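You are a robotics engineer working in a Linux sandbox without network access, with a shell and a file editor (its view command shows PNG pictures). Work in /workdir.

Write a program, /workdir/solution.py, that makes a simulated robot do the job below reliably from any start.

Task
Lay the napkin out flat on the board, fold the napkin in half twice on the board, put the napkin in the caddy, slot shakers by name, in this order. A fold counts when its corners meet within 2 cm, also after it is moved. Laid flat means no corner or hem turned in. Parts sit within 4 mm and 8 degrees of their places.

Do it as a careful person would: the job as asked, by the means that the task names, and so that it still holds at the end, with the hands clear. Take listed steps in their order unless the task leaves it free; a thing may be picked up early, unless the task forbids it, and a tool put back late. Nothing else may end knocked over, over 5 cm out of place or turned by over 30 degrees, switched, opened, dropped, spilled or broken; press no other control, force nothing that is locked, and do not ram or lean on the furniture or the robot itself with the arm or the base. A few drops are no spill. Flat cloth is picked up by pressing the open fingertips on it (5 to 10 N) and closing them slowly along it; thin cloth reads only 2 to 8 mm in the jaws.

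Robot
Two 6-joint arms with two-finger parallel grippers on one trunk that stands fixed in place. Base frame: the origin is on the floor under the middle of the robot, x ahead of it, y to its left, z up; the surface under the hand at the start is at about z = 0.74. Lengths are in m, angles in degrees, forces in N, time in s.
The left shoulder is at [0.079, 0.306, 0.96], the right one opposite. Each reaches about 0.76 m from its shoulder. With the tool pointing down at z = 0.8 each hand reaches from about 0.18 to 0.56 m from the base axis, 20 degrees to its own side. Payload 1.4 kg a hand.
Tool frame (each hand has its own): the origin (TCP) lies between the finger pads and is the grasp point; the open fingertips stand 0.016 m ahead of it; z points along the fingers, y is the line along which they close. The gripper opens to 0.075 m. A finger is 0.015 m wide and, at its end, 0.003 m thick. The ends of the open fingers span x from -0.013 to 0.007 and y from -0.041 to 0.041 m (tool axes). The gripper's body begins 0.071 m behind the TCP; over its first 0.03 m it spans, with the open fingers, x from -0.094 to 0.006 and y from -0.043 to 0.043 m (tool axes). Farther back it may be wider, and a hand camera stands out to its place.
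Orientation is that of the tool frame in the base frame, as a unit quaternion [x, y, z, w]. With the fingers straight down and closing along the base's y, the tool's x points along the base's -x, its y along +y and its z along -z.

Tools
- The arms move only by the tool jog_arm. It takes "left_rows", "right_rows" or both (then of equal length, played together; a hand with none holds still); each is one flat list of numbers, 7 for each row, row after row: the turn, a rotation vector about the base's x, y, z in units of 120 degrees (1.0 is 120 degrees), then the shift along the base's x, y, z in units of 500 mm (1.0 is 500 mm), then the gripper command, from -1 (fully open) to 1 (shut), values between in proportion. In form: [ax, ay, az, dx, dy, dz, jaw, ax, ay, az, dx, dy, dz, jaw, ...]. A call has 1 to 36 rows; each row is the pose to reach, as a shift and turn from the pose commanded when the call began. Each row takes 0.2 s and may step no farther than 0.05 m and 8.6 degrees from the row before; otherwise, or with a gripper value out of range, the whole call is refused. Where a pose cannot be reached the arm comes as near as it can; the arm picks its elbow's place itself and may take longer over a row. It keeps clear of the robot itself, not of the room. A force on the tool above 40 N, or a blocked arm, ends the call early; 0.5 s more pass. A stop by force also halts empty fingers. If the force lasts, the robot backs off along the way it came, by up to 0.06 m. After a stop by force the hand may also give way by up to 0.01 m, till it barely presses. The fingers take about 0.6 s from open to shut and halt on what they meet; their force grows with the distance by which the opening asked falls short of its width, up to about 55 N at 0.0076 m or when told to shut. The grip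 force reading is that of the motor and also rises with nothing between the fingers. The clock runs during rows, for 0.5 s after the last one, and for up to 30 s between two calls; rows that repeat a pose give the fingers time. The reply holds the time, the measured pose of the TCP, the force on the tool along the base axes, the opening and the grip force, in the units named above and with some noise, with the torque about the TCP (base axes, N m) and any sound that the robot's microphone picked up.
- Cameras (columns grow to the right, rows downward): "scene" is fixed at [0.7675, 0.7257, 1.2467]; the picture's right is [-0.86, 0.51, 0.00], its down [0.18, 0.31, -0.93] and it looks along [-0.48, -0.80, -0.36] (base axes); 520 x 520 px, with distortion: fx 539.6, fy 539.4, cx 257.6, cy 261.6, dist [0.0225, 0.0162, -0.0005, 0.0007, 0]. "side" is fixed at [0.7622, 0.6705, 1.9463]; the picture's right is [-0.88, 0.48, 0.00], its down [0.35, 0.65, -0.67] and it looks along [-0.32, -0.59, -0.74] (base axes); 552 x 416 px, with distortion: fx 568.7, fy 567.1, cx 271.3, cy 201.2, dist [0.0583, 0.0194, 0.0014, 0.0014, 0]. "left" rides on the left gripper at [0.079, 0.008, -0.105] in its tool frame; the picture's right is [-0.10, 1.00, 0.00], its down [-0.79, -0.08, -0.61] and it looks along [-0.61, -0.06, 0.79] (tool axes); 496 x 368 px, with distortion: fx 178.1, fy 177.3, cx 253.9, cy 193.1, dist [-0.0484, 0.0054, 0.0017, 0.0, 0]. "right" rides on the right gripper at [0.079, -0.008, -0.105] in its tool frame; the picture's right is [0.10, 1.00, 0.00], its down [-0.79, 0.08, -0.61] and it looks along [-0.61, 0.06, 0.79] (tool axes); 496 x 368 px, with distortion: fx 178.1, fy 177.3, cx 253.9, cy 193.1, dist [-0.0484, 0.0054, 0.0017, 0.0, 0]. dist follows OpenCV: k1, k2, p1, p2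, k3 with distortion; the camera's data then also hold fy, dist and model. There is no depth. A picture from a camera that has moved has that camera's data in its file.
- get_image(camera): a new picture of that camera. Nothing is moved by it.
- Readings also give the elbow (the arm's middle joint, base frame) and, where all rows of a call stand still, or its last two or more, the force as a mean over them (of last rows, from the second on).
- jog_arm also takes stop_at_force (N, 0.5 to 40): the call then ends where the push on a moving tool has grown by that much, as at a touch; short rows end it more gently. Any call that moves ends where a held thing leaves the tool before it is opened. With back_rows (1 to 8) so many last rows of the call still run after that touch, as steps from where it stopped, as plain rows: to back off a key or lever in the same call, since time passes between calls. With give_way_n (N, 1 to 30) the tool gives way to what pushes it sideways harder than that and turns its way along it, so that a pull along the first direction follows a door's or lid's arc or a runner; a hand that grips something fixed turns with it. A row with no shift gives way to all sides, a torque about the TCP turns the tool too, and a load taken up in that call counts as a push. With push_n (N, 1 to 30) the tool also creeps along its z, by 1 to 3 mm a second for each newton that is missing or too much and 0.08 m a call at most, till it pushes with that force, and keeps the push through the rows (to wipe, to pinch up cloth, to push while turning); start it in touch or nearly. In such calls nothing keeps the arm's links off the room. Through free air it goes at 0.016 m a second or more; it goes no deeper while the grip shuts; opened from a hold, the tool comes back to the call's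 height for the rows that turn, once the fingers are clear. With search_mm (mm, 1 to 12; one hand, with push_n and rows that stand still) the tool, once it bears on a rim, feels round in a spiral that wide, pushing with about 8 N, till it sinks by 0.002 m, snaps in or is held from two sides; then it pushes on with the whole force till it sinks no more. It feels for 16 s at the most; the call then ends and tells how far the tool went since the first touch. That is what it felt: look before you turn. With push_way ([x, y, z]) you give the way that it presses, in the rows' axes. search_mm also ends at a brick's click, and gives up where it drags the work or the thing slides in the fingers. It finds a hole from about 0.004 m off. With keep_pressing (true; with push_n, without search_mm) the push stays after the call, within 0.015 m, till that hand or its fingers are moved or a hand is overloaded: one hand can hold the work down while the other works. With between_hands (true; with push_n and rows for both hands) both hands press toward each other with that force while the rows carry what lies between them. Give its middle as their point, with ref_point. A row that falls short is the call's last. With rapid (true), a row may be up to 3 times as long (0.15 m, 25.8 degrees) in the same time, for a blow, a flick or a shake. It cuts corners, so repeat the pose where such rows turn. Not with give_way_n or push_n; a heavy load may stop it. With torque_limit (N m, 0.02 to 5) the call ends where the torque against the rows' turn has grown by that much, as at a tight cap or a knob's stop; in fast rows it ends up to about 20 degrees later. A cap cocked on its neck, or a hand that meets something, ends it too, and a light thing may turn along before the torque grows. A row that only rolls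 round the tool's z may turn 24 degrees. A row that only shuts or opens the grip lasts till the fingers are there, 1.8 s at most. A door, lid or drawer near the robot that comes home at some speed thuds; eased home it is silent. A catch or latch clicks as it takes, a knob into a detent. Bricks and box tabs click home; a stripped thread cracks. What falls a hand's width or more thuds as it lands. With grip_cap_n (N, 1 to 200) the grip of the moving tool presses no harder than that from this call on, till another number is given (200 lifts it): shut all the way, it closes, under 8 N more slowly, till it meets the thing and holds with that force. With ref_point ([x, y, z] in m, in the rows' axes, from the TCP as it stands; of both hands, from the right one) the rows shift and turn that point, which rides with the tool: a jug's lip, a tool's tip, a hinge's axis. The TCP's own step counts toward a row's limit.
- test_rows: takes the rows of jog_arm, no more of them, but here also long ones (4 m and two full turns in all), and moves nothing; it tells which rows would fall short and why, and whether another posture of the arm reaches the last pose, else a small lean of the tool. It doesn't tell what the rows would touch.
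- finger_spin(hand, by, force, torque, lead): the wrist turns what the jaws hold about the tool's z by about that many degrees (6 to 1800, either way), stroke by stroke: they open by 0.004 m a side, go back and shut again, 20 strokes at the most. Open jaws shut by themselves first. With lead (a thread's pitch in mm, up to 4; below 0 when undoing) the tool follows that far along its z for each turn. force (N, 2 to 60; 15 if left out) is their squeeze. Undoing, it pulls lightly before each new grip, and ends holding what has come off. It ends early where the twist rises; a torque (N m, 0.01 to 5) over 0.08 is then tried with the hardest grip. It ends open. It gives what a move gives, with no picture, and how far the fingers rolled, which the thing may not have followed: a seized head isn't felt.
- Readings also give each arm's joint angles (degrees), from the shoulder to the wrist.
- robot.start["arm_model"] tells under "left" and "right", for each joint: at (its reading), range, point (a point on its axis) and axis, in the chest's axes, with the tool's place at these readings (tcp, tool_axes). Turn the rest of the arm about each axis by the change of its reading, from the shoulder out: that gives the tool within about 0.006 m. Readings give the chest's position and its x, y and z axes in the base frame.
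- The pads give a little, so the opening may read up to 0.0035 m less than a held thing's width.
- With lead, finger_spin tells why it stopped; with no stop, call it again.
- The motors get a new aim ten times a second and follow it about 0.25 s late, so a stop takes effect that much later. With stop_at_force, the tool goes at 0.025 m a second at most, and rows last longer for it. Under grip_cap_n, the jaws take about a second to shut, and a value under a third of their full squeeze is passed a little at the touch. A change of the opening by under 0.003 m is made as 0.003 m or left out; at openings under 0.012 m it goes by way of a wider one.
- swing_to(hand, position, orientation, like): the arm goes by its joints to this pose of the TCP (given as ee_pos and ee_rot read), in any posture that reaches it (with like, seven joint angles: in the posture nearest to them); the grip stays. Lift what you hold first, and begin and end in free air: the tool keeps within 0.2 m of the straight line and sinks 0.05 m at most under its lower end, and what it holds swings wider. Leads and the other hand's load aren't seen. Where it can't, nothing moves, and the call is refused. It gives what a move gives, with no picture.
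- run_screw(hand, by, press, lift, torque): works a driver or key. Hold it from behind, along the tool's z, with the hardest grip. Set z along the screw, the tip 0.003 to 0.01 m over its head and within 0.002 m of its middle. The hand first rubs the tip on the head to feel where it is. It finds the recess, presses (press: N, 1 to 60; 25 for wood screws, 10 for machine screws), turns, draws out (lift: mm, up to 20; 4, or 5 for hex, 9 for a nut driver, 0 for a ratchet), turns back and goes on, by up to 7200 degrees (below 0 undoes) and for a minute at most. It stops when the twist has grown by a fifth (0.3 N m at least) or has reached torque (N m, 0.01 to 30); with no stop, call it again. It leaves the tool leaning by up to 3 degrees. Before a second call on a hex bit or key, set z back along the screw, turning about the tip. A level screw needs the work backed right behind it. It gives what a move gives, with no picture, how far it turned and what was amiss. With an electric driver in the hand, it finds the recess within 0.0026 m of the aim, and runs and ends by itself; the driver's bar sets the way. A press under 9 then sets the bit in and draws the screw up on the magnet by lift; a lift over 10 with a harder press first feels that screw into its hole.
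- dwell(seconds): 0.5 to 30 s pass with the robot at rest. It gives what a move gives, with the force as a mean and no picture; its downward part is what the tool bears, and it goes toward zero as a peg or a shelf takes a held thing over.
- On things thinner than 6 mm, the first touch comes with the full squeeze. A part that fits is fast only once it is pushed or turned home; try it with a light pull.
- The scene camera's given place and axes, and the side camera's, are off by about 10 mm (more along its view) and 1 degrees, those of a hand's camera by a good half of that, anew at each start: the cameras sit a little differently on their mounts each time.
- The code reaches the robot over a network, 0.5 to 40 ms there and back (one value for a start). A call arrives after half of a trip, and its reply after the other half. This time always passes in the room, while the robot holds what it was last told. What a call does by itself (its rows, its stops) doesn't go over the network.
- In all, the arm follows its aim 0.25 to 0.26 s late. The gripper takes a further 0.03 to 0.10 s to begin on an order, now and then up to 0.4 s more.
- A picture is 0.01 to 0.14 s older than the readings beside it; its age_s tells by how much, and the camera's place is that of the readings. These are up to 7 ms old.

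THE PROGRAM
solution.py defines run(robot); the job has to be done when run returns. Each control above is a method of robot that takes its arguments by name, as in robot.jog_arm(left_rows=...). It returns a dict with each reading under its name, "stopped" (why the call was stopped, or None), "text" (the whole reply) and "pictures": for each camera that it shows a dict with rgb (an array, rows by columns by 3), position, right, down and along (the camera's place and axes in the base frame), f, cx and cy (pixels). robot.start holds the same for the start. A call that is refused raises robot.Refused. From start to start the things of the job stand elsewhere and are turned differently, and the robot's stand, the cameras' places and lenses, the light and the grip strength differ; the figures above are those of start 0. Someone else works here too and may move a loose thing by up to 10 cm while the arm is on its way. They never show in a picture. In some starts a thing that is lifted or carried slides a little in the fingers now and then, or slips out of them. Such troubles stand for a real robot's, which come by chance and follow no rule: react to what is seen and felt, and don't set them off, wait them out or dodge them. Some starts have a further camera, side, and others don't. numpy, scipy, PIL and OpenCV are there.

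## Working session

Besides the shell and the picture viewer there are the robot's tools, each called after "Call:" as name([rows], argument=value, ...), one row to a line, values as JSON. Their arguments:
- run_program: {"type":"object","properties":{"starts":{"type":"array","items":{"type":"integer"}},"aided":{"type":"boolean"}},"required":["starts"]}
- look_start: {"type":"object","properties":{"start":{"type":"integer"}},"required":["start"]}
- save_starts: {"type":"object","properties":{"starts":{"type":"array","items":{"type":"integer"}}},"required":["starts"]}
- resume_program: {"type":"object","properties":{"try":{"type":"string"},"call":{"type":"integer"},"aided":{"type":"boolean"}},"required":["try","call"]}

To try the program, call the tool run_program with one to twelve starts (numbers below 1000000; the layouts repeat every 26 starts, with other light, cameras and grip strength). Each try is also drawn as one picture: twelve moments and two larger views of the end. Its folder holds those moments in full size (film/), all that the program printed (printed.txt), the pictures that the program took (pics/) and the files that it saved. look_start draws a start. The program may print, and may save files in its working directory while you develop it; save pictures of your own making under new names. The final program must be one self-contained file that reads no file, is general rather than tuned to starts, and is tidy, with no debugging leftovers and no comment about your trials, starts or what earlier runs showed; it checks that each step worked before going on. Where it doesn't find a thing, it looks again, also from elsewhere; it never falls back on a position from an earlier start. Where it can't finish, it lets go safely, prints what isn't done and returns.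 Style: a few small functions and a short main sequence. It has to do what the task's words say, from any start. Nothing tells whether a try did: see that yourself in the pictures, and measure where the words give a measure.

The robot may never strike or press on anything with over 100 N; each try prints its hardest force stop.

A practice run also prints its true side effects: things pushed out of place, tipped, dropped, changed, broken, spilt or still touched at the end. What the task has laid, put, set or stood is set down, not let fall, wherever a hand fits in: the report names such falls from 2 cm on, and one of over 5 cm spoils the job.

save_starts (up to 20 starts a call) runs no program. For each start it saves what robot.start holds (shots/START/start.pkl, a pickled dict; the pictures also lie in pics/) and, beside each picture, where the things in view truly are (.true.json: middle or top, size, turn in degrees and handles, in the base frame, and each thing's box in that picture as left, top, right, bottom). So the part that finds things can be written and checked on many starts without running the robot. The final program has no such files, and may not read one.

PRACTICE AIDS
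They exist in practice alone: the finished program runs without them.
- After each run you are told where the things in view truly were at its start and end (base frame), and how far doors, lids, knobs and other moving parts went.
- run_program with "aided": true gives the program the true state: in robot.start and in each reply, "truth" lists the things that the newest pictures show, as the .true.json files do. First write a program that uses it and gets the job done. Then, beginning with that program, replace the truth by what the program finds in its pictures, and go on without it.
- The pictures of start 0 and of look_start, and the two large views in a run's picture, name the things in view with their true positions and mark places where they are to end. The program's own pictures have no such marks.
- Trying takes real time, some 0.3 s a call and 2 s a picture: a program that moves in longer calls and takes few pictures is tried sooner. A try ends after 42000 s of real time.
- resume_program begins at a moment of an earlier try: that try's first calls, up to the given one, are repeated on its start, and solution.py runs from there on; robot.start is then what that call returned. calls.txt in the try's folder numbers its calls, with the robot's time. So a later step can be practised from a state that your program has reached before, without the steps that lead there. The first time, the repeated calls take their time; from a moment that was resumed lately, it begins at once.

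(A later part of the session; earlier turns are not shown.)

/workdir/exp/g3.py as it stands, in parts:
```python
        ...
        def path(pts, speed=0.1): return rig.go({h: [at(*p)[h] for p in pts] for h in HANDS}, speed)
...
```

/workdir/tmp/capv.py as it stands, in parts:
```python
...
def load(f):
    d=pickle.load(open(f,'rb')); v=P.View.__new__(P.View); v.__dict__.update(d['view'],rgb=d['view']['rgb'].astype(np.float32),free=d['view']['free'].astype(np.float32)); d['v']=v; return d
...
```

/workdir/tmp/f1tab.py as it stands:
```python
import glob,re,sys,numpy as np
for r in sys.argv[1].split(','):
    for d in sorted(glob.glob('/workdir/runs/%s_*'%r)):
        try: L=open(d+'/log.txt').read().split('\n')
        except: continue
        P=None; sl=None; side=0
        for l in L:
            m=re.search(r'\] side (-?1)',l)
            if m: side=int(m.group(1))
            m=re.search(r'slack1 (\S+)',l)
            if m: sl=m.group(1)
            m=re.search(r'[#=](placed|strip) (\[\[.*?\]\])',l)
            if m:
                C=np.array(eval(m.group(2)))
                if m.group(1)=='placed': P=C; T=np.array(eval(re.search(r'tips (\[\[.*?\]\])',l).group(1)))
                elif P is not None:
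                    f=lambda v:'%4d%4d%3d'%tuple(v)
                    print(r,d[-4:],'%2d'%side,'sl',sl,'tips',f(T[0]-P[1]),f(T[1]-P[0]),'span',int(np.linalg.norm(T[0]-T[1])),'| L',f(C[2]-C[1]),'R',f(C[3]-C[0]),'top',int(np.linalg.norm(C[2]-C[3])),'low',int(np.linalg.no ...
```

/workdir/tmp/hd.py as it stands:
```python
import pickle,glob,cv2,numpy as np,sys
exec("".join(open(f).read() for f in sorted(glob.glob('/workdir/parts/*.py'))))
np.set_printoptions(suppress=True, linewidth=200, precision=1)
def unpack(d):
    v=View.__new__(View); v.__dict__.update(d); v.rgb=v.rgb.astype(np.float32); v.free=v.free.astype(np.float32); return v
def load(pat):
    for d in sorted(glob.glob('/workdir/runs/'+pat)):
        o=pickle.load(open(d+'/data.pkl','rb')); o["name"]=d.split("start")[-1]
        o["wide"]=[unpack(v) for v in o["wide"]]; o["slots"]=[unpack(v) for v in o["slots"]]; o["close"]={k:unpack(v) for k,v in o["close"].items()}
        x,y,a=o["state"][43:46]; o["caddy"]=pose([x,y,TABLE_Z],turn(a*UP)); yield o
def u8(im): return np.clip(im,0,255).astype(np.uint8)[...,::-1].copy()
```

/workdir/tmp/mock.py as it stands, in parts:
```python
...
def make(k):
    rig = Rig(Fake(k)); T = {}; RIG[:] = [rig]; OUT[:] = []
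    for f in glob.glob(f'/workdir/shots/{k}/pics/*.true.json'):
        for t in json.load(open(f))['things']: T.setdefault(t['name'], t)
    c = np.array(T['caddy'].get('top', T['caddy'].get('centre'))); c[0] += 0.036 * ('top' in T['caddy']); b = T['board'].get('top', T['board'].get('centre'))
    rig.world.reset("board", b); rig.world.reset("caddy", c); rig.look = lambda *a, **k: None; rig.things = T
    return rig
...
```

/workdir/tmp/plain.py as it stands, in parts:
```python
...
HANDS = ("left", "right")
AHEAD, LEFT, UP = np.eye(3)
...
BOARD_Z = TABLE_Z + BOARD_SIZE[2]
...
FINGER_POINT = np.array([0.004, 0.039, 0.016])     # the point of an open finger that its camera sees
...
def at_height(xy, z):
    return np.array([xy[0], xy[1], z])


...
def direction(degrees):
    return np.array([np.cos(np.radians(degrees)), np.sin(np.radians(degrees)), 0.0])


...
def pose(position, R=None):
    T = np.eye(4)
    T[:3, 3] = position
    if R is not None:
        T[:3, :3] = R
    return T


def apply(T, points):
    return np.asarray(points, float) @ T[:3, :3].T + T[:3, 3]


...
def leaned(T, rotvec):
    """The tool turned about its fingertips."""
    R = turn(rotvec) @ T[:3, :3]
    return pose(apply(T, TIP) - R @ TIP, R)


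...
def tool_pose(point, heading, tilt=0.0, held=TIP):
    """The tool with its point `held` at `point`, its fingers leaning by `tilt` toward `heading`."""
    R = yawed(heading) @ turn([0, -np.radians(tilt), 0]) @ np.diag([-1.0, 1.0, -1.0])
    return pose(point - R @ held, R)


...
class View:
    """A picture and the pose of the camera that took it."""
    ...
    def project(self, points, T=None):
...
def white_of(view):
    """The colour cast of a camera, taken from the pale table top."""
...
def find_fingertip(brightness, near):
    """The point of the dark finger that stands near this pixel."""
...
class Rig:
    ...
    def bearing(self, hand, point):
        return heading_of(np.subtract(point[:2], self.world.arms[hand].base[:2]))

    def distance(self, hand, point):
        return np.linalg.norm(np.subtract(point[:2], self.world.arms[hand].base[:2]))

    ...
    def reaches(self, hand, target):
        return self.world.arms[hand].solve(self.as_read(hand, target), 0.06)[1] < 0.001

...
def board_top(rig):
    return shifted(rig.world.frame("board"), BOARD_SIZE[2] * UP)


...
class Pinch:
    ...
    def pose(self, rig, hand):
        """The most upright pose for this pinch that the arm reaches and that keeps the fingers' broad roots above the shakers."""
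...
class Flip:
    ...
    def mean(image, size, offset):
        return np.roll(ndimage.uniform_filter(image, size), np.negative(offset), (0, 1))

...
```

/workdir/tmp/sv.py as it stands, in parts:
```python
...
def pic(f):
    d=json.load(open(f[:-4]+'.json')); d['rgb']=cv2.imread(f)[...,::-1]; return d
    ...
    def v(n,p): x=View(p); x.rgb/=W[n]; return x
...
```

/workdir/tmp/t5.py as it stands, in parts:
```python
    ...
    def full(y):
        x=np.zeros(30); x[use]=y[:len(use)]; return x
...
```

```bash
cd /workdir; cat tmp/replay.py; head -30 runs/124_start3334/calls.txt | cut -c1-150; ls runs/124_start3334/pics | head -30; cat build.sh; grep -n "def checkpoint" -A25 exp/common.py | head -80
```

```text
exec(open('/workdir/tmp/sv.py').read().split('if __name__')[0])
import re
class Replay:
    """Plays back the replies of a recorded try."""
    def __init__(s, d):
        s.d = '/workdir/runs/' + d; s.calls = pickle.load(open(s.d + '/calls.pkl', 'rb')); s.n = 0
        k = int(d.split('start')[-1]); s.start = dict(pickle.load(open('/workdir/shots/%d/start.pkl' % (k % 26), 'rb')))
        s.start["pictures"] = {n: pic(s.d + '/pics/000_%s.png' % n) for n in ("scene", "right", "left", "side") if os.path.exists(s.d + '/pics/000_%s.png' % n)}
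        cp = sorted(glob.glob(s.d + '/cp*.pkl'))
        if cp: s.start = dict(pickle.load(open(cp[0], "rb"))[3].get("start") or s.start, pictures=s.start["pictures"])
    def next(s, name):
        while s.calls[s.n][0] != name: s.n += 1
        s.n += 1; return s.calls[s.n - 1][2]
    def jog_arm(s, **k):
        return s.next("jog_arm") if s.calls[s.n][0] == "jog_arm" else s.last()
    def last(s): return [c[2] for c in s.calls[:s.n] if c[0] == "jog_arm"][-1]
    def get_image(s, camera):
        while not (s.calls[s.n][0] == "get_image" and s.calls[s.n][1]["camera"] == camera): s.n += 1
        s.n += 1; s.rig.reading = s.last()
        k = sum(c[0] == "get_image" and c[1]["camera"] == camera for c in s.calls[:s.n])
        return dict(pictures={camera: pic(sorted(glob.glob(s.d + '/pics/*_%s.png' % camera))[k])})
import os
def replayed(d):
    r = Replay(d); rig = Rig(r); r.rig = rig; return rig
if __name__ == "__main__":
    np.set_printoptions(precision=3); rows = []
    _reg = World.register
    def reg(self, hand, view, q, rough=False):
        c = _reg(self, hand, view, q, rough); print("  ", hand, rough, self.state[40:], {k: tuple(map(int, v)) for k, v in c.items()})
        im = u8(view.rgb * (0.5 + 0.5 * view.free[..., None]))
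        for name, (size, belongs) in self.BOXES.items():
            T = self.frame(name); p, o, a = box_outline(size, apply(np.linalg.inv(T), view.place))
            for u in view.project(apply(T, p)): cv2.circle(im, tuple(int(x) for x in np.clip(u, -999, 999)), 1, (0, 255, 0), -1)
            for u in find_edges(view, apply(T, p), o @ T[:3, :3].T, a @ T[:3, :3].T, belongs, 3)[1]: cv2.circle(im, tuple(int(x) for x in u), 2, (0, 0, 255), -1)
        ims.append(im); return c
    World.register = reg
    _pr = place_roughly
    def place_roughly(rig, views): r = _pr(rig, views); print("   rough", r, rig.world.state[40:]); return r
    for d in sys.argv[1:]:
        ims = []; rig = replayed(d); print(d); survey(rig); rows += [np.hstack(ims[:3]), np.hstack(ims[3:6])]
    cv2.imwrite('/workdir/tmp/m.png', cv2.resize(np.vstack(rows), None, fx=.8, fy=.8))
1 2.7 s jog_arm
2 2.7 s get_image
3 2.9 s get_image
4 5.2 s jog_arm
5 5.2 s get_image
6 8.5 s jog_arm
7 8.5 s get_image
8 13.0 s jog_arm
9 13.0 s get_image
10 15.1 s jog_arm
11 15.1 s get_image
12 19.0 s jog_arm
13 19.0 s get_image
14 23.7 s jog_arm
15 23.7 s get_image
16 25.7 s jog_arm
17 25.7 s get_image
18 28.6 s jog_arm
19 29.3 s jog_arm
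20 30.1 s jog_arm
21 30.8 s jog_arm
22 32.9 s jog_arm
23 35.8 s jog_arm
24 36.6 s jog_arm
25 37.5 s jog_arm
26 38.4 s jog_arm
27 39.6 s jog_arm
28 41.6 s jog_arm
29 41.6 s get_image
30 43.6 s jog_arm
000_left.json
000_left.png
000_right.json
000_right.png
000_scene.json
000_scene.png
000_side.json
000_side.png
002_right.json
002_right.png
003_right.json
003_right.png
006_right.json
006_right.png
008_right.json
008_right.png
011_left.json
011_left.png
013_left.json
013_left.png
016_left.json
016_left.png
018_right.json
018_right.png
021_right.json
021_right.png
036_right.json
036_right.png
038_right.json
038_right.png
#!/bin/bash
# usage: build.sh [experiment file]; without one, builds the plain program
cd /workdir
if [ -n "$1" ]; then cat parts/*.py dev/debug.py "$@" > solution.py; else cat parts/*.py > solution.py; fi
python3 -m py_compile solution.py && wc -l solution.py
```

```bash
cd /workdir; cat tmp/sv.py | head -20; cat dev/debug.py | head -120; python3 tmp/replay.py 124_start3334 124_start3341 2>&1 | tail -30
```

```text
exec(open('/workdir/tmp/hd.py').read())
import json
def pic(f):
    d=json.load(open(f[:-4]+'.json')); d['rgb']=cv2.imread(f)[...,::-1]; return d
def first_views(d):
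    P={f.split('_')[-1][:-4]:pic(f) for f in sorted(glob.glob(d+'/pics/000_*.png'))}
    W={n:white_of(View(p)) for n,p in P.items()}
    def v(n,p): x=View(p); x.rgb/=W[n]; return x
    f=sorted(glob.glob(d+'/pics/*.png'))[len(P)]; n=f.split('_')[-1][:-4]
    return {k:v(k,p) for k,p in P.items()}, v(n,pic(f)), n
if __name__=="__main__":
    np.set_printoptions(precision=3); ims=[]
    for d in sys.argv[1:]:
        V,h,n=first_views('/workdir/runs/'+d); order=list(pickle.load(open('/workdir/shots/2/start.pkl','rb'))["pictures"]); print(order,n)
        for tag,views in (("start",list(V.values())),("hand+first",[h,V[order[0]]]),("hand",[h]),("scene",[V["scene"]])):
            c=find_checks(views); b=None if c is None else find_rectangle(views,is_board,BOARD_SIZE,c,0.15); print(d,tag,c,b)
        g=Grid((0.5,0.05),(0.7,0.9),0.002); row=[]
        for v in (h,V["scene"]):
            rgb,seen=g.picture(v,BOARD_Z); row+=[u8(rgb*seen[...,None])[::-1,::-1], u8(np.dstack([is_check(rgb),is_board(rgb),is_table(rgb)])*255.*seen[...,None])[::-1,::-1]]
        ims.append(np.hstack(row))


# ---- development only
import pickle, os, time, sys, traceback
np.set_printoptions(suppress=True, linewidth=200, precision=3)
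class Spy:
    def __init__(s, robot):
        s.r, s.start, s.Refused, s.n = robot, robot.start, robot.Refused, 0
        s.truth = robot.start.get("truth"); s.calls = []; s.t = 0; s.boards = [t for t in s.truth or [] if t["name"] == "board"]
    def __getattr__(s, name):
        def call(**kw):
            if s.t > CAP[0] or time.time() > WALL[0]: raise TimeoutError("cap")
            r = getattr(s.r, name)(**kw); s.n += 1; s.t = r.get("t", s.t)
            if r.get("truth"): s.truth = r["truth"]
            s.boards = s.boards or [t for t in s.truth or [] if t["name"] == "board"]
            if r.get("stopped"): log("STOPPED", r["stopped"])
            for k in r:
                if "out of reach" in k or "short" in k: log(k, r[k])
            s.calls.append((name, kw, {k: v for k, v in r.items() if k != "pictures"}))
            return r
        return call
SPY = [None]; CAP = [1500]; WALL = [time.time() + 1e5]
def log(*a):
    with open("log.txt", "a") as f: print("[%d %.0fs]" % (SPY[0].n, SPY[0].t), *a, file=f)
def truth(name, key="centre"):
    v = np.array([t[key] for t in SPY[0].truth if t["name"] == name and key in t][0])
    if RIG and key in ("centre", "top", "own_corners", "corners"):
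        b = [t for t in SPY[0].boards if "yaw" in t][0]
        v = apply(RIG[0].world.frame("board") @ np.linalg.inv(pose([*b.get("top", b.get("centre"))[:2], TABLE_Z], turn(np.radians(b["yaw"] + 90) * UP))), v)
    return v
RIG = []; LIGHT = [None]
def snap(tag, cams=("scene",)):
    for c in cams:
        if c in ("side",) and c not in SIDE: continue
        im = SPY[0].get_image(camera=c)["pictures"][c]["rgb"]
        cv2.imwrite("s%03d_%s_%s.png" % (SPY[0].n, tag, c), im[..., ::-1])
    t = [t for t in SPY[0].truth or [] if t["name"] == "napkin"]
    if t: log("snap", tag, t[0]["own_corners"], {k: v for k, v in t[0].items() if k not in ("own_corners", "corners", "name")})
SIDE = ["side"]
def keep(tag, obj):
    pickle.dump(obj.__dict__ if isinstance(obj, View) else obj, open("k%03d_%s.pkl" % (SPY[0].n, tag), "wb"))
def checkpoint(rig, **extra):
    pickle.dump(({k: v for k, v in rig.__dict__.items() if k not in ("robot", "world")}, rig.world.state, rig.world.covariance, dict(extra, start=LIGHT[0], boards=SPY[0].boards)), open("cp%03d.pkl" % SPY[0].n, "wb"))
    log("checkpoint")
def restore(robot, path, start):
    class R0: pass
    d, state, covariance, extra = pickle.load(open(path, "rb"))
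    r0 = R0(); r0.start = extra.get("start") or pickle.load(open("/workdir/shots/%d/start.pkl" % start, "rb")); LIGHT[0] = dict(r0.start, pictures={})
    rig = Rig(r0); rig.world.state, rig.world.covariance = state, covariance
    if extra.get("boards"): SPY[0].boards = extra["boards"]
    rig.__dict__.update(d); rig.robot = robot
    RIG[:] = [rig]
    if 'left_ee_pos' in robot.start: rig.reading = robot.start
    return rig, extra
def run(robot):
    SPY[0] = Spy(robot); LIGHT[0] = dict(robot.start, pictures={})
    try: experiment(SPY[0])
    except Exception: log(traceback.format_exc())
    finally: pickle.dump(SPY[0].calls, open("calls.pkl", "wb"))
124_start3334
   rough True [ 0.532 -0.102  0.     0.502 -0.467  0.   ]
   rough True [ 0.533 -0.105  0.     0.503 -0.455  0.   ]
   right True [ 0.509 -0.112  0.019  0.483 -0.467 -0.001] {'board': (88, 90), 'caddy': (34, 53)}
   right True [ 0.509 -0.112  0.015  0.483 -0.467 -0.005] {'board': (46, 74), 'caddy': (14, 85)}
   right False [ 0.511 -0.113  0.01   0.482 -0.468 -0.009] {'board': (89, 90), 'caddy': (4, 6)}
   left True [ 0.513 -0.115  0.006  0.483 -0.47  -0.013] {'board': (88, 117), 'caddy': (38, 106)}
   left True [ 0.512 -0.115  0.007  0.482 -0.47  -0.012] {'board': (70, 96), 'caddy': (46, 116)}
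   left False [ 0.535 -0.147 -0.081  0.474 -0.5   -0.1  ] {'board': (100, 115), 'caddy': (33, 69)}
124_start3341
   rough True [ 0.459 -0.257  0.     0.419 -0.612  0.   ]
   rough True [ 0.466 -0.25   0.     0.456 -0.605  0.   ]
   right True [ 0.439 -0.255 -0.019  0.431 -0.617 -0.023] {'board': (73, 85), 'caddy': (38, 69)}
   right True [ 0.435 -0.256 -0.018  0.427 -0.618 -0.019] {'board': (71, 74), 'caddy': (30, 61)}
   right False [ 0.435 -0.256 -0.02   0.426 -0.618 -0.022] {'board': (80, 90), 'caddy': (16, 22)}
   left True [ 0.438 -0.257 -0.024  0.428 -0.619 -0.027] {'board': (82, 123), 'caddy': (50, 112)}
   left True [ 0.438 -0.257 -0.02   0.429 -0.619 -0.022] {'board': (61, 104), 'caddy': (48, 123)}
   left False [ 0.442 -0.266 -0.026  0.431 -0.629 -0.028] {'board': (74, 87), 'caddy': (32, 66)}
```

View /workdir/tmp/m.png

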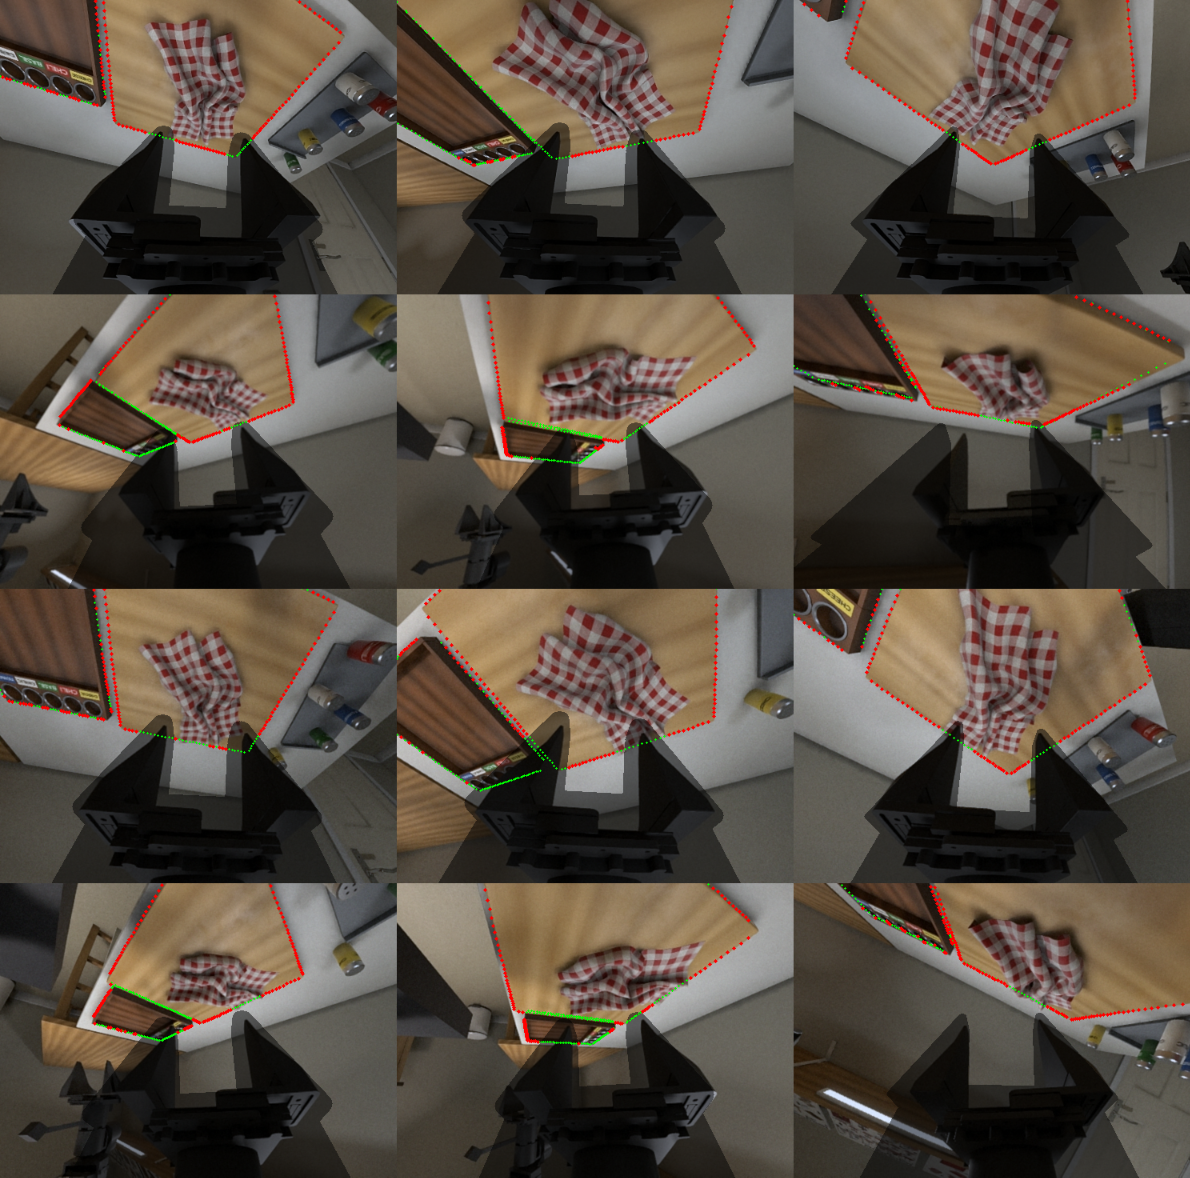

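```bash
cd /workdir; python3 - <<'E'
import pickle,json
for d in ('124_start3334','124_start3341'):
    c=pickle.load(open('runs/%s/calls.pkl'%d,'rb'))
    for i in range(7,14):
        n,kw,r=c[i]; print(i+1,n,[k for k in r if k not in('truth','text')][:3] if n=='get_image' else (r['left_joint angles'],r['left_ee_pos'],len(kw.get('left_rows',[]))//7), r['text'][:330].replace('\n',' | ') if i in (11,12) else '')
E
cat runs/124_start3334/pics/016_left.json
```

```text
8 jog_arm ([46.8, 37.4, 0.0, 50.8, 67.6, 97.0, 16.5], [0.3967, -0.0468, 1.0009], 17) 
9 get_image ['stopped', 'taken'] 
10 jog_arm ([38.8, 41.4, 0.0, 62.1, 47.5, 81.9, -16.1], [0.463, -0.0386, 0.9283], 5) 
11 get_image ['stopped', 'taken'] 
12 jog_arm ([65.6, 54.2, 0.0, 46.1, 62.2, 134.1, 79.8], [0.3624, -0.1621, 0.9143], 12) t: 19.0 | left_ee_pos: [0.3624, -0.1621, 0.9143] | left_ee_rot: [-0.17, 0.902, -0.024, 0.396] | left_contact_force: [-0.9, 4.0, -0.7] | left_torque: [-0.01, 0.0, -0.02] | left_finger_gap: 0.075 | left_finger_force: 0.0 | left_joint angles: [65.6, 54.2, 0.0, 46.1, 62.2, 134.1, 79.8] | left_elbow: [0.1569, 0.0871, 1.1149] | right_ee_pos: [0.273, -0
13 get_image ['stopped', 'taken'] taken
14 jog_arm ([-43.2, 15.5, 0.0, 89.6, 77.8, 91.8, 9.3], [0.2709, 0.4954, 0.9709], 19) 
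8 jog_arm ([63.2, 43.9, 0.0, 41.1, 67.3, 101.8, 21.8], [0.3098, -0.1535, 0.9995], 19) 
9 get_image ['stopped', 'taken'] 
10 jog_arm ([53.0, 43.5, 0.0, 60.0, 42.5, 84.7, -7.5], [0.3846, -0.1467, 0.9287], 5) 
11 get_image ['stopped', 'taken'] 
12 jog_arm ([73.6, 58.7, 0.0, 44.4, 39.9, 135.7, 80.4], [0.3214, -0.2748, 0.9187], 13) t: 20.1 | left_ee_pos: [0.3214, -0.2748, 0.9187] | left_ee_rot: [-0.175, 0.865, -0.202, 0.424] | left_contact_force: [-1.7, 11.4, -1.9] | left_torque: [-0.01, -0.04, -0.02] | left_finger_gap: 0.075 | left_finger_force: 0.1 | left_joint angles: [73.6, 58.7, 0.0, 44.4, 39.9, 135.7, 80.4] | left_elbow: [0.1291, 0.0639, 1.0971] | right_ee_pos: [0.270
13 get_image ['stopped', 'taken'] taken
14 jog_arm ([-44.3, 15.8, 0.0, 86.2, 79.9, 90.4, 6.0], [0.2715, 0.5018, 0.983], 21) 
{"position": [0.2358, -0.1888, 0.9289], "right": [-0.2247, 0.9683, -0.1095], "down": [0.0748, 0.1292, 0.9888], "along": [0.9715, 0.2141, -0.1014], "f": 178.1, "cx": 253.9, "cy": 193.1, "fy": 177.3, "dist": [-0.0484, 0.0054, 0.0017, 0.0, 0], "model": "radial", "age_s": 0.041}
```

```bash
cd /workdir; cat tmp/hd.py | head; cat > tmp/ftip.py <<'E'
exec(open('/workdir/tmp/sv.py').read().split('if __name__')[0])
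import os
np.set_printoptions(suppress=True,linewidth=220,precision=1)
def tic(hand):
    s=1 if hand=='left' else -1
    R=Rotation.from_matrix(np.transpose([[-0.10*s,1.0,0],[-0.79,-0.08*s,-0.61],[-0.61,-0.06*s,0.79]])).as_matrix()
    return np.linalg.inv(pose([0.079,0.008*s,-0.105],R))
rows=[];tiles=[]
for d in sorted(sum((glob.glob('/workdir/runs/%s_start*'%r) for r in sys.argv[1].split(',')),[])):
    for hand in HANDS:
        fs=sorted(glob.glob(d+'/pics/*_%s.png'%hand))
        if len(fs)<5 or int(os.path.basename(fs[1])[:3])>20: continue
        first=int(os.path.basename(fs[1])[:3])<5
        fs=[fs[0]]+fs[1+first:4+first]
        P=[pic(f) for f in fs]; w=white_of(View(P[0])); V=[View(p) for p in P]
        B=[(v.rgb/w).max(2) for v in V]
        pts=apply(tic(hand),[FINGER_POINT*[1,-1,1],FINGER_POINT]); uv=V[0].project(pts,np.eye(4))
        out=[]
        for sel in ([1,2],[0,1,2,3]):
            b=np.max([B[i] for i in sel],0); t=[find_fingertip(b,u) for u in uv]
            out.append(np.concatenate([np.full(2,np.nan) if x is None else x-u for x,u in zip(t,uv)]))
        diff=np.abs(out[0]-out[1]).max()
        rows.append(out)
        if not diff<1.0:
            print(d[-13:],int(d.split('start')[-1])%26,hand,*out)
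            c=uv.mean(0).astype(int); tiles.append(np.hstack([np.clip(np.max([B[i] for i in sel],0)[c[1]-35:c[1]+45,c[0]-85:c[0]+85],0,255) for sel in ([1,2],[0,1,2,3])]))
rows=np.array(rows); print(len(rows),np.nanmean(rows,0),np.nanstd(rows,0),np.isnan(rows).sum(0))
while len(tiles)%4: tiles.append(tiles[0]*0)
cv2.imwrite('/workdir/tmp/m.png',np.vstack([np.hstack(tiles[i:i+4]) for i in range(0,len(tiles),4)]))
E
python3 tmp/ftip.py 105,107,108,109,110,111,112,115,119,120,121,122,123,124
```

```text
import pickle,glob,cv2,numpy as np,sys
exec("".join(open(f).read() for f in sorted(glob.glob('/workdir/parts/*.py'))))
np.set_printoptions(suppress=True, linewidth=200, precision=1)
def unpack(d):
    v=View.__new__(View); v.__dict__.update(d); v.rgb=v.rgb.astype(np.float32); v.free=v.free.astype(np.float32); return v
def load(pat):
    for d in sorted(glob.glob('/workdir/runs/'+pat)):
        o=pickle.load(open(d+'/data.pkl','rb')); o["name"]=d.split("start")[-1]
        o["wide"]=[unpack(v) for v in o["wide"]]; o["slots"]=[unpack(v) for v in o["slots"]]; o["close"]={k:unpack(v) for k,v in o["close"].items()}
        x,y,a=o["state"][43:46]; o["caddy"]=pose([x,y,TABLE_Z],turn(a*UP)); yield o
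119_start3149 3 left [-24.1   2.  -10.8   3. ] [-10.    3.  -10.7   3. ]
119_start3158 12 left [  nan   nan -12.6   4. ] [ -7.9   3.3 -12.6   4. ]
119_start3159 13 left [-24.4 -14.5  10.7  -4.5] [ 5.1 -4.  10.7 -4.5]
119_start3221 23 left [-23.8  -9.5   5.6  -2.7] [-3.5 -2.5  5.5 -2.7]
120_start3224 0 left [-24.9 -11.5   1.2  -7.5] [-5.5 -7.2  1.3 -7.5]
120_start3227 3 left [nan nan 2.  9.8] [ 2.4 10.3  2.   9.8]
120_start3228 4 left [ nan  nan 10.5  4.5] [ 5.7  4.5 10.5  4.5]
120_start3230 6 left [ 2.7 -7.2 -0.3  0. ] [-0.8 -1.5 -0.3  0. ]
120_start3233 9 right [-4.7 -1.   1.4 -0.2] [-4.7 -1.   6.  -0.5]
120_start3235 11 left [-4.2  1.3 -4.5  3.5] [-7.2  3.  -4.5  3.5]
121_start3250 0 left [-3.2 -7.7 -7.9 -2. ] [-10.8  -1.   -7.9  -2. ]
121_start3256 6 left [4.7 0.8 4.9 5. ] [-1.9  1.5  4.9  5. ]
121_start3269 19 left [-0.6  5.  -1.7  6.3] [ nan  nan -1.7  6.3]
121_start3273 23 left [-20.8  -6.5   7.1  -3.7] [-0.3 -3.2  7.1 -4. ]
122_start3276 0 left [-0.4 -2.   0.9  5. ] [7.  3.3 0.8 5. ]
122_start3278 2 left [-8.5  5.3  2.5  4. ] [-2.9  5.   2.5  4. ]
122_start3279 3 left [-16.8   4.3   7.9   4.3] [0.3 5.  7.9 4.3]
122_start3282 6 left [-26.6 -16.5  -7.7  -7.7] [-5.9 -7.5 -7.7 -7.7]
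122_start3285 9 right [ 6.   4.  -5.2  2.3] [6.  3.8 1.2 2.3]
122_start3289 13 left [-25.9 -15.2  -1.6  -9.2] [-13.9  -8.7  -1.7  -9.2]
123_start3302 0 left [ 6.4 -6.2  4.  -0.2] [-2.8  0.   4.  -0.2]
123_start3303 1 left [nan nan 9.9 3.8] [-4.9  5.5  9.9  3.8]
123_start3307 5 right [-4.2 -6.5 15.5 -7. ] [-4.2 -6.5 -2.4 -6.5]
123_start3308 6 left [-17.4 -10.7  -1.5  -2.5] [ 0.1 -4.7 -1.5 -2.5]
123_start3315 13 left [-26.8 -16.7   9.4  -7.7] [10.6 -8.   9.4 -7.7]
124_start3328 0 left [ 7.4 -7.  -4.9 -0.7] [-3.  -0.7 -4.9 -0.7]
124_start3329 1 left [-27.6  -2.5   1.   -1.2] [-3.  -0.7  1.  -1.2]
124_start3341 13 left [  6.1 -12.2   5.   -1.2] [ 8.3 -1.7  5.  -1.2]
138 [[-3.3 -2.5  1.2 -1.5]
 [-1.7 -1.6  1.1 -1.5]] [[8.1 5.1 5.3 4.5]
 [5.6 4.5 5.1 4.5]] [[4 4 0 0]
 [1 1 0 0]][ WARN:0@9.701] global loadsave.cpp:1063 imwrite_ Unsupported depth image for selected encoder is fallbacked to CV_8U.
```

View /workdir/tmp/m.png

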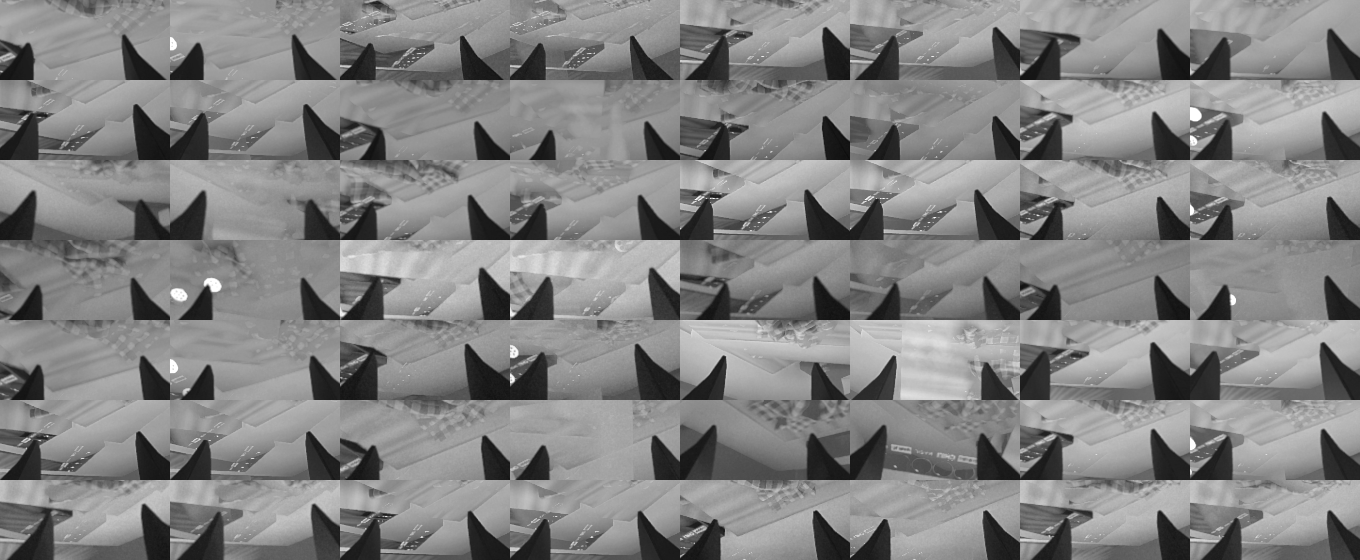

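```bash
cd /workdir; sed -e 's/if not diff<1.0:/if not (abs(out[1][1]-out[1][3])<2 and abs(out[1][0]-out[1][2])<11) or "3334" in d:/' tmp/ftip.py > tmp/ftip2.py; python3 tmp/ftip2.py 119,120,121,122,123,124; python3 -c "
import cv2; a=cv2.imread('/workdir/tmp/m.png'); cv2.imwrite('/workdir/tmp/m.png',cv2.resize(a,None,fx=1.2,fy=1.2))"
```

```text
121_start3253 3 right [-7.8 -4.5  5.3 -4. ] [-7.7 -4.5  5.3 -4. ]
121_start3256 6 left [4.7 0.8 4.9 5. ] [-1.9  1.5  4.9  5. ]
121_start3269 19 left [-0.6  5.  -1.7  6.3] [ nan  nan -1.7  6.3]
122_start3289 13 left [-25.9 -15.2  -1.6  -9.2] [-13.9  -8.7  -1.7  -9.2]
123_start3303 1 left [nan nan 9.9 3.8] [-4.9  5.5  9.9  3.8]
123_start3308 6 left [-17.4 -10.7  -1.5  -2.5] [ 0.1 -4.7 -1.5 -2.5]
123_start3315 13 right [-11.5  -7.7   0.6  -6.7] [-11.6  -7.7   0.6  -6.7]
124_start3331 3 left [-12.7  -2.7  -3.2  -5. ] [-12.7  -2.7  -3.2  -5. ]
124_start3334 6 left [-20.4 -12.    0.5  -5.5] [-21.4 -12.2   0.6  -5.5]
124_start3334 6 right [-5.2 -7.2  3.4 -7. ] [-5.3 -7.2  3.4 -7. ]
124_start3340 12 left [-17.4 -11.2  -1.1 -13.2] [-17.4 -11.2  -1.1 -13.2]
138 [[-3.3 -2.5  1.2 -1.5]
 [-1.7 -1.6  1.1 -1.5]] [[8.1 5.1 5.3 4.5]
 [5.6 4.5 5.1 4.5]] [[4 4 0 0]
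 [1 1 0 0]][ WARN:0@10.176] global loadsave.cpp:1063 imwrite_ Unsupported depth image for selected encoder is fallbacked to CV_8U.
```

View /workdir/tmp/m.png

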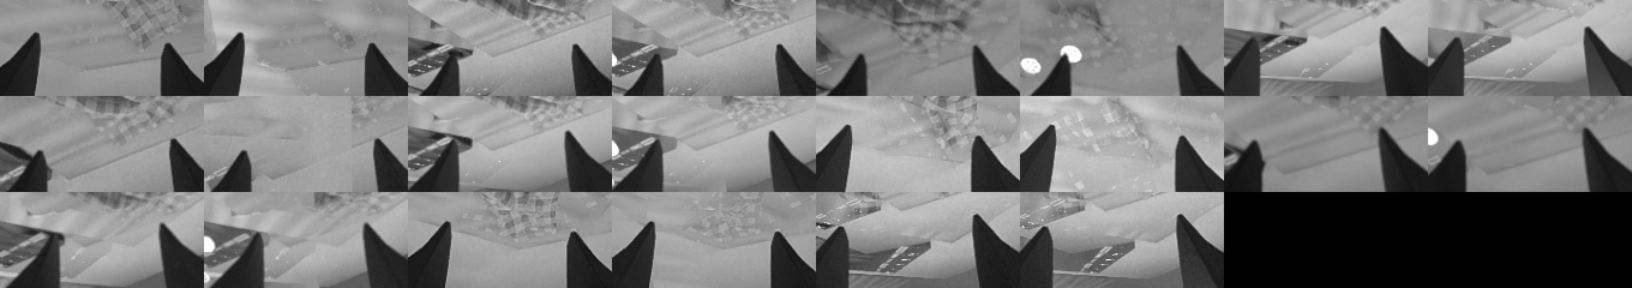

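```bash
cd /workdir; cat tmp/mk5.py; cat tmp/mock.py | head -70; python3 tmp/roll.py 123,124
```

```text
s=open('/workdir/tmp/mk4.py').read().replace("0.055 else -1,0.027,0)","0.02 else -1,0.027)").replace("0.055","0.02")
exec(s)
"""Ideal kinematic stand-in for the robot: catches errors and tells leans and misses."""
import glob, pickle, json, sys, os, time
for f in sorted(glob.glob('/workdir/parts/*.py')): exec(open(f).read())
np.set_printoptions(suppress=True, linewidth=200, precision=3)
def log(*a): VERB and print("   ", *a)
VERB = 0
def probe(tag):
    r = RIG[0]; OUT.append("%s[%s]" % (tag, " ".join("%s%d" % (h[0], round(np.degrees(np.arccos(min(1, -r.tool(h)[2, 2]))))) + ("!%d" % (1000 * r.robot.miss[h]) if r.robot.miss[h] > 0.002 else "") for h in HANDS)))
    r.robot.miss = dict.fromkeys(HANDS, 0)
def snap2(*a): pass
def rocked(*a): pass
class Fake:
    def __init__(s, k):
        s.start = pickle.load(open(f'/workdir/shots/{k}/start.pkl', 'rb')); s.r = dict(s.start); s.miss = dict.fromkeys(HANDS, 0); s.t = 0
        s.arms = {h: Arm(s.start["arm_model"][h], s.start["chest position"]) for h in HANDS}
    def jog_arm(s, **kw):
        s.r = dict(s.r, stopped=None, text="")
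        for h in HANDS:
            if h + "_rows" in kw:
                rows = np.reshape(kw[h + "_rows"], (-1, 7)); assert len(rows) <= 36; A = pose(s.r[h + "_ee_pos"], Rotation.from_quat(s.r[h + "_ee_rot"]).as_matrix()); n = len(rows)
                for row in rows[::-3][::-1]:
                    T = nudged(A, np.r_[row[3:6] * 0.5, np.radians(row[:3] * 120)]); q, m = s.arms[h].solve(T); s.miss[h] = max(s.miss[h], m)
                if "push_n" in kw: T[2, 3] -= apply(T, TIP)[2] - BOARD_Z
                s.r[h + "_ee_pos"], s.r[h + "_ee_rot"] = T[:3, 3], Rotation.from_matrix(T[:3, :3]).as_quat()
                s.r[h + "_joint angles"] = np.insert(np.degrees(q), 2, 0); s.r[h + "_finger_gap"] = max((1 - row[6]) / 2 * 0.075, 0.003)
        s.t += 0.2 * n + 0.5
        return s.r
    def test_rows(s, **kw): return dict(text="every row is in reach")
RIG = []; OUT = []
def make(k):
    rig = Rig(Fake(k)); T = {}; RIG[:] = [rig]; OUT[:] = []
    for f in glob.glob(f'/workdir/shots/{k}/pics/*.true.json'):
        for t in json.load(open(f))['things']: T.setdefault(t['name'], t)
    c = np.array(T['caddy'].get('top', T['caddy'].get('centre'))); c[0] += 0.036 * ('top' in T['caddy']); b = T['board'].get('top', T['board'].get('centre'))
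    rig.world.reset("board", b); rig.world.reset("caddy", c); rig.look = lambda *a, **k: None; rig.things = T
    return rig
def rect(x0, x1, y0, y1):
    g = Grid(((x0 + x1) / 2, (y0 + y1) / 2), (0.5, 0.5), 0.001)
    return Napkin((g.xy[..., 0] > x0) & (g.xy[..., 0] < x1) & (g.xy[..., 1] > y0) & (g.xy[..., 1] < y1), g, BOARD_Z)
SEEN = [None]
def napkin_on_board(rig, views): return SEEN[0]
123 3302 pick  3.3 placed  5.1 pin  5.1 tq  0.07 F [1 0 4] sm  2.7 tq -0.04 F [ 2 -2  5] | C1 [2 0] [ 6 -5] [-4  5] tip [ -1  -1 -17] [-5  5 -1] z -4
123 3303 pick -1.9 placed  3.1 pin  2.4 tq -0.00 F [0 0 3] sm  0.4 tq  0.14 F [ 1 -2  8] | C1 [0 0] [ 9 -6] [1 1] tip [  3  -1 -12] [-6  7  0] z 1
123 3304 pick -2.5 placed  2.5 pin  2.1 tq  0.04 F [-1  0  5] sm  0.1 tq  0.13 F [ 2 -3  7] | C1 [0 0] [ 9 -6] [0 1] tip [  2  -1 -10] [-5  7  0] z 3
123 3306 pick -0.4 placed  4.6 pin  4.1 tq  0.05 F [ 3 -2  5] sm  2.4 tq  0.17 F [ 2 -1  7] | C1 [0 0] [ 5 -6] [0 6] tip [ 1 -1 -9] [-9  8  1] z 1
123 3308 pick  0.8 placed  6.0 pin  5.6 tq  0.05 F [ 2 -2  4] sm  4.3 tq  0.15 F [ 1 -2  7] | C1 [ 0 -1] [ 5 -5] [-2  5] tip [ 1  0 -1] [-7  8  0] z 9
123 3311 pick -0.1 placed  4.9 pin  4.8 tq  0.03 F [0 0 6] sm  3.2 tq  0.07 F [ 2 -2  6] | C1 [0 0] [ 6 -8] [1 2] tip [ 2  0 -8] [-6  8  1] z 4
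123 3314 pick  3.6 placed -3.6 pin -4.1 tq  0.11 F [-5  4  4] sm -7.9 tq -0.02 F [ 2 -3  5] | C1 [1 0] [-7 14] [-17  13] tip [ 1 -2 -8] [0 1 4] z 3
123 3315 pick  2.7 placed -8.5 pin -8.7 tq  0.01 F [ 2 -1  5] sm -12.8 tq -0.10 F [ 3 -3  6] | C1 [0 0] [-13   9] [-15  17] tip [ 0  0 -1] [-3  0  4] z 14
123 3317 pick -1.3 placed  4.0 pin  3.4 tq  0.05 F [0 0 5] sm  1.8 tq  0.18 F [ 1 -2  8] | C1 [1 0] [ 8 -7] [-2  2] tip [ 2 -1 -9] [-6  8  0] z 4
123 3321 pick -2.3 placed  3.3 pin  2.9 tq  0.10 F [-2  0  5] sm  1.6 tq  0.15 F [ 1 -1  7] | C1 [ 0 -1] [ 7 -6] [-1  0] tip [ 1 -1 -8] [-7  8  1] z 3
124 3328 pick  2.6 placed  8.1 pin  7.3 tq -0.00 F [ 2 -4  1] sm  5.8 tq  0.25 F [ 2 -2  7] | C1 [1 0] [ 2 -2] [0 3] tip [  0  -2 -15] [-8  7 -2] z -2
124 3329 pick -2.5 placed  2.3 pin  2.2 tq  0.02 F [1 0 5] sm  0.4 tq  0.09 F [ 1 -2  6] | C1 [4 2] [ 8 -7] [-1  1] tip [ 1  0 -9] [-6  7  0] z 4
124 3331 pick -0.6 placed  3.5 pin  2.9 tq  0.06 F [-1  0  5] sm  1.1 tq  0.17 F [1 0 8] | C1 [0 0] [11 -4] [-2  1] tip [ 0 -1 -8] [-8  7  0] z 4
124 3332 pick -0.8 placed  4.1 pin  3.4 tq  0.02 F [ 4 -6  4] sm  1.3 tq  0.19 F [ 2 -2  7] | C1 [0 0] [ 7 -9] [-4  7] tip [ 2 -2 -7] [-9  5  0] z 4
124 3333 pick  3.2 placed  7.9 pin  7.8 tq  0.05 F [0 0 5] sm  6.8 tq  0.12 F [ 0 -3  7] | C1 [2 1] [ 6 -2] [-1 -1] tip [ 0  1 -7] [-7 10  0] z 5
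124 3334 pick  2.2 placed  3.9 pin  3.7 tq  0.07 F [0 0 5] sm  2.6 tq  0.13 F [ 1 -2  7] | C1 [0 0] [-1  0] [-6  3] tip [ 1 -1 -1] [-9 10  0] z 17
124 3335 pick -3.1 placed  1.8 pin  1.5 tq  0.01 F [-1  0  4] sm  0.3 tq  0.15 F [ 1 -1  8] | C1 [0 0] [ 5 -7] [0 3] tip [ 0 -1 -8] [-7  8  0] z 5
124 3337 pick -0.5 placed  4.1 pin  4.0 tq  0.01 F [ 0 -1  5] sm  2.8 tq  0.14 F [ 1 -2  7] | C1 [1 1] [ 8 -4] [-5  2] tip [ 1 -1 -7] [-8  7  0] z 5
124 3340 pick  4.9 placed  0.8 pin  1.0 tq  0.08 F [ 0 -1  5] sm -3.2 tq -0.04 F [-1  1  6] | C1 [1 0] [-9 11] [-12  13] tip [-1  0 -8] [1 0 2] z 3
124 3341 pick  1.5 placed -2.2 pin -2.5 tq -0.00 F [ 3 -5  4] sm -5.0 tq -0.09 F [ 2 -4  4] | C1 [2 1] [-13  15] [-8 10] tip [ 0 -2 -8] [-4  4  1] z 1
124 3342 pick -0.8 placed  4.1 pin  3.7 tq  0.04 F [ 1 -1  5] sm  2.2 tq  0.13 F [ 1 -1  8] | C1 [1 1] [ 6 -5] [0 0] tip [ 0  0 -7] [-7  9  0] z 5
124 3350 pick -1.0 placed  3.7 pin  3.4 tq  0.09 F [ 1 -1  4] sm  1.9 tq  0.17 F [ 1 -2  7] | C1 [0 0] [ 5 -7] [-8  9] tip [ 1 -1 -9] [-8  8  0] z 3
```

```bash
cd /workdir; cat > tmp/mk20.py <<'E'
exec(open('/workdir/tmp/mock.py').read())
for k in (0,4,6,11,12,13,22,23,1):
    rig=make(k); m=board_top(rig)[:3,3]; out=[]
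    for dx,dy in ((0,-0.014),(0,0),(0,0.012),(-0.02,0),(-0.02,0.012)):
        p=at_height([max(m[0]-0.145,0.325)+dx+0.022,m[1]+dy+0.143],BOARD_Z+0.012); best=None
        for tilt in (0,9):
          for lean in range(-20,15):
            T=leaned(tool_pose(p,45,tilt),np.radians(lean)*np.cross(direction(135),UP))
            if rig.reaches("left",T): best=lean
          out.append(best)
    print(k,m[:2],out, round(rig.bearing("left",p)), round(rig.distance("left",p),3))
E
python3 tmp/mk20.py; python3 tmp/f1tab.py 123,124
```

```text
0 [ 0.41  -0.222] [9, 7, 11, 10, 13, 12, 14, 12, 14, 14] -54 0.454
4 [ 0.344 -0.21 ] [11, 10, 13, 12, 14, 13, 14, 14, 14, 14] -53 0.444
6 [ 0.514 -0.116] [14, 14, 14, 14, 14, 14, 14, 14, 14, 14] -40 0.406
11 [ 0.504 -0.099] [14, 14, 14, 14, 14, 14, 14, 14, 14, 14] -39 0.387
12 [ 0.509 -0.205] [5, 5, 7, 7, 9, 9, 11, 10, 13, 12] -49 0.465
13 [ 0.44 -0.26] [2, 0, 4, 3, 6, 5, 7, 5, 9, 8] -57 0.485
22 [ 0.457 -0.111] [14, 14, 14, 14, 14, 14, 14, 14, 14, 14] -44 0.37
23 [ 0.346 -0.262] [2, 0, 4, 3, 6, 5, 7, 5, 9, 7] -57 0.487
1 [ 0.502 -0.015] [14, 14, 14, 14, 14, 14, 14, 14, 14, 14] -28 0.339
123 3302 -1 sl 11 tips   28 -26 12   23  12 13 span 279 | L   13 -12  4 R   20   2  1 top 303 low 318 | mvL  -11  14 mvR  -23  -8 C1    4   0 C0  -20   2
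123 3303 -1 sl 13 tips   30 -27 12    9  17 11 span 275 | L    7 -19  1 R    7   8 10 top 291 low 318 | mvL  -13   3 mvR  -13 -13 C1   10  -5 C0  -11  -4
123 3304  1 sl 9 tips   20 -24 12   16  13 11 span 279 | L    8 -26  1 R   14   2  6 top 288 low 316 | mvL   -3  -7 mvR  -12 -15 C1    9  -5 C0  -10  -4
123 3306 -1 sl 13 tips   34 -27  9   22  17 12 span 275 | L   17 -25  0 R   18   7  1 top 288 low 320 | mvL  -12   2 mvR  -23  -9 C1    5   0 C0  -19   1
123 3308 -1 sl 6 tips   25 -22  9   24  14 11 span 282 | L   12  -7  1 R   17   6  1 top 305 low 318 | mvL  -10  14 mvR  -19  -8 C1    3  -1 C0  -12   0
123 3311  1 sl 8 tips   20 -22 11   26  16 12 span 280 | L    6  -8  4 R   23   3 11 top 304 low 316 | mvL   -7   8 mvR  -17 -15 C1    7  -6 C0  -14  -2
123 3314 -1 sl 12 tips   29 -25 10   29  12 13 span 277 | L   -2 -31  1 R   28  -9 14 top 295 low 320 | mvL  -54  21 mvR   -8  -4 C1  -23  27 C0   -7  17
123 3315 -1 sl 10 tips   23 -25 14   16  17 11 span 278 | L   35 -23  0 R   14   1 12 top 297 low 318 | mvL  -16  28 mvR  -13   8 C1  -28  26 C0  -11  24
123 3317 -1 sl 8 tips   27 -22 12   25  15 11 span 282 | L   15  -8  5 R   21   4  1 top 305 low 318 | mvL   -5   9 mvR  -12 -13 C1    7  -5 C0   -8  -2
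123 3321  1 sl 10 tips   24 -24 10   15  12 12 span 278 | L   13 -23  1 R   22   4  1 top 285 low 312 | mvL   -5  -6 mvR    4 -13 C1    6  -7 C0   -3  -5
124 3328 -1 sl 12 tips   25 -23 12   14  15 12 span 278 | L   -2 -17  0 R   18   1 15 top 302 low 318 | mvL  -24   7 mvR    2 -15 C1    3   1 C0   -2  -1
124 3329 -1 sl 12 tips   26 -22 12   11  17 12 span 278 | L    2  -6  1 R    8   5  1 top 305 low 316 | mvL  -13  12 mvR   -8 -15 C1   11  -4 C0   -5  -3
124 3331 -1 sl 9 tips   25 -15 11   10  21 10 span 280 | L    3   2  0 R   -8  10  1 top 309 low 317 | mvL  -13  14 mvR  -23 -15 C1    9  -3 C0   -5  -4
124 3332 -1 sl 11 tips   25 -22 10   16  19 13 span 279 | L    6  -7  5 R   11   5  1 top 308 low 320 | mvL  -16  13 mvR   -9 -16 C1    3  -2 C0   -4  -2
124 3333  1 sl -2 tips   23 -12 11   18  15 13 span 292 | L   -3  -2  8 R    8  28  9 top 290 low 320 | mvL  -19   8 mvR  -14  10 C1    7  -2 C0   -4  -3
124 3334 -1 sl 8 tips    1  -3 17   12  18 11 span 282 | L   31 -17  0 R    6  11  8 top 286 low 307 | mvL   23 -11 mvR   -7  -7 C1   -7   3 C0   -1   0
124 3335 -1 sl 6 tips   24 -17 12   21  15 12 span 287 | L   10  -7  4 R   16   6  1 top 302 low 315 | mvL   -9   6 mvR   -8  -9 C1    5  -4 C0   -3   0
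124 3337  1 sl 8 tips   28 -17 11   17  20 12 span 283 | L    8  -6  5 R   18   7  9 top 308 low 320 | mvL  -16  10 mvR   -4 -14 C1    4  -1 C0   -5  -1
124 3340 -1 sl 10 tips   22 -25 10   14  14 11 span 280 | L    8 -25  1 R   22  -2 11 top 297 low 321 | mvL  -34  24 mvR   -5   4 C1  -20  24 C0  -13  20
124 3341 -1 sl 9 tips   20 -17  8   22  12 11 span 284 | L   12 -28  1 R   27  -3  0 top 296 low 321 | mvL  -27  15 mvR  -10   3 C1  -19  26 C0  -15  18
124 3342  1 sl 11 tips   19 -17 11   25  20 12 span 280 | L    4  -5  2 R    7   7  1 top 305 low 317 | mvL   -8   8 mvR  -24 -16 C1    7  -4 C0   -6  -3
124 3350 -1 sl 10 tips   24 -21 11   17  18 12 span 280 | L   11 -10  1 R   10  10  1 top 298 low 318 | mvL  -16  13 mvR  -11  -5 C1   -3   2 C0   -4   3
```

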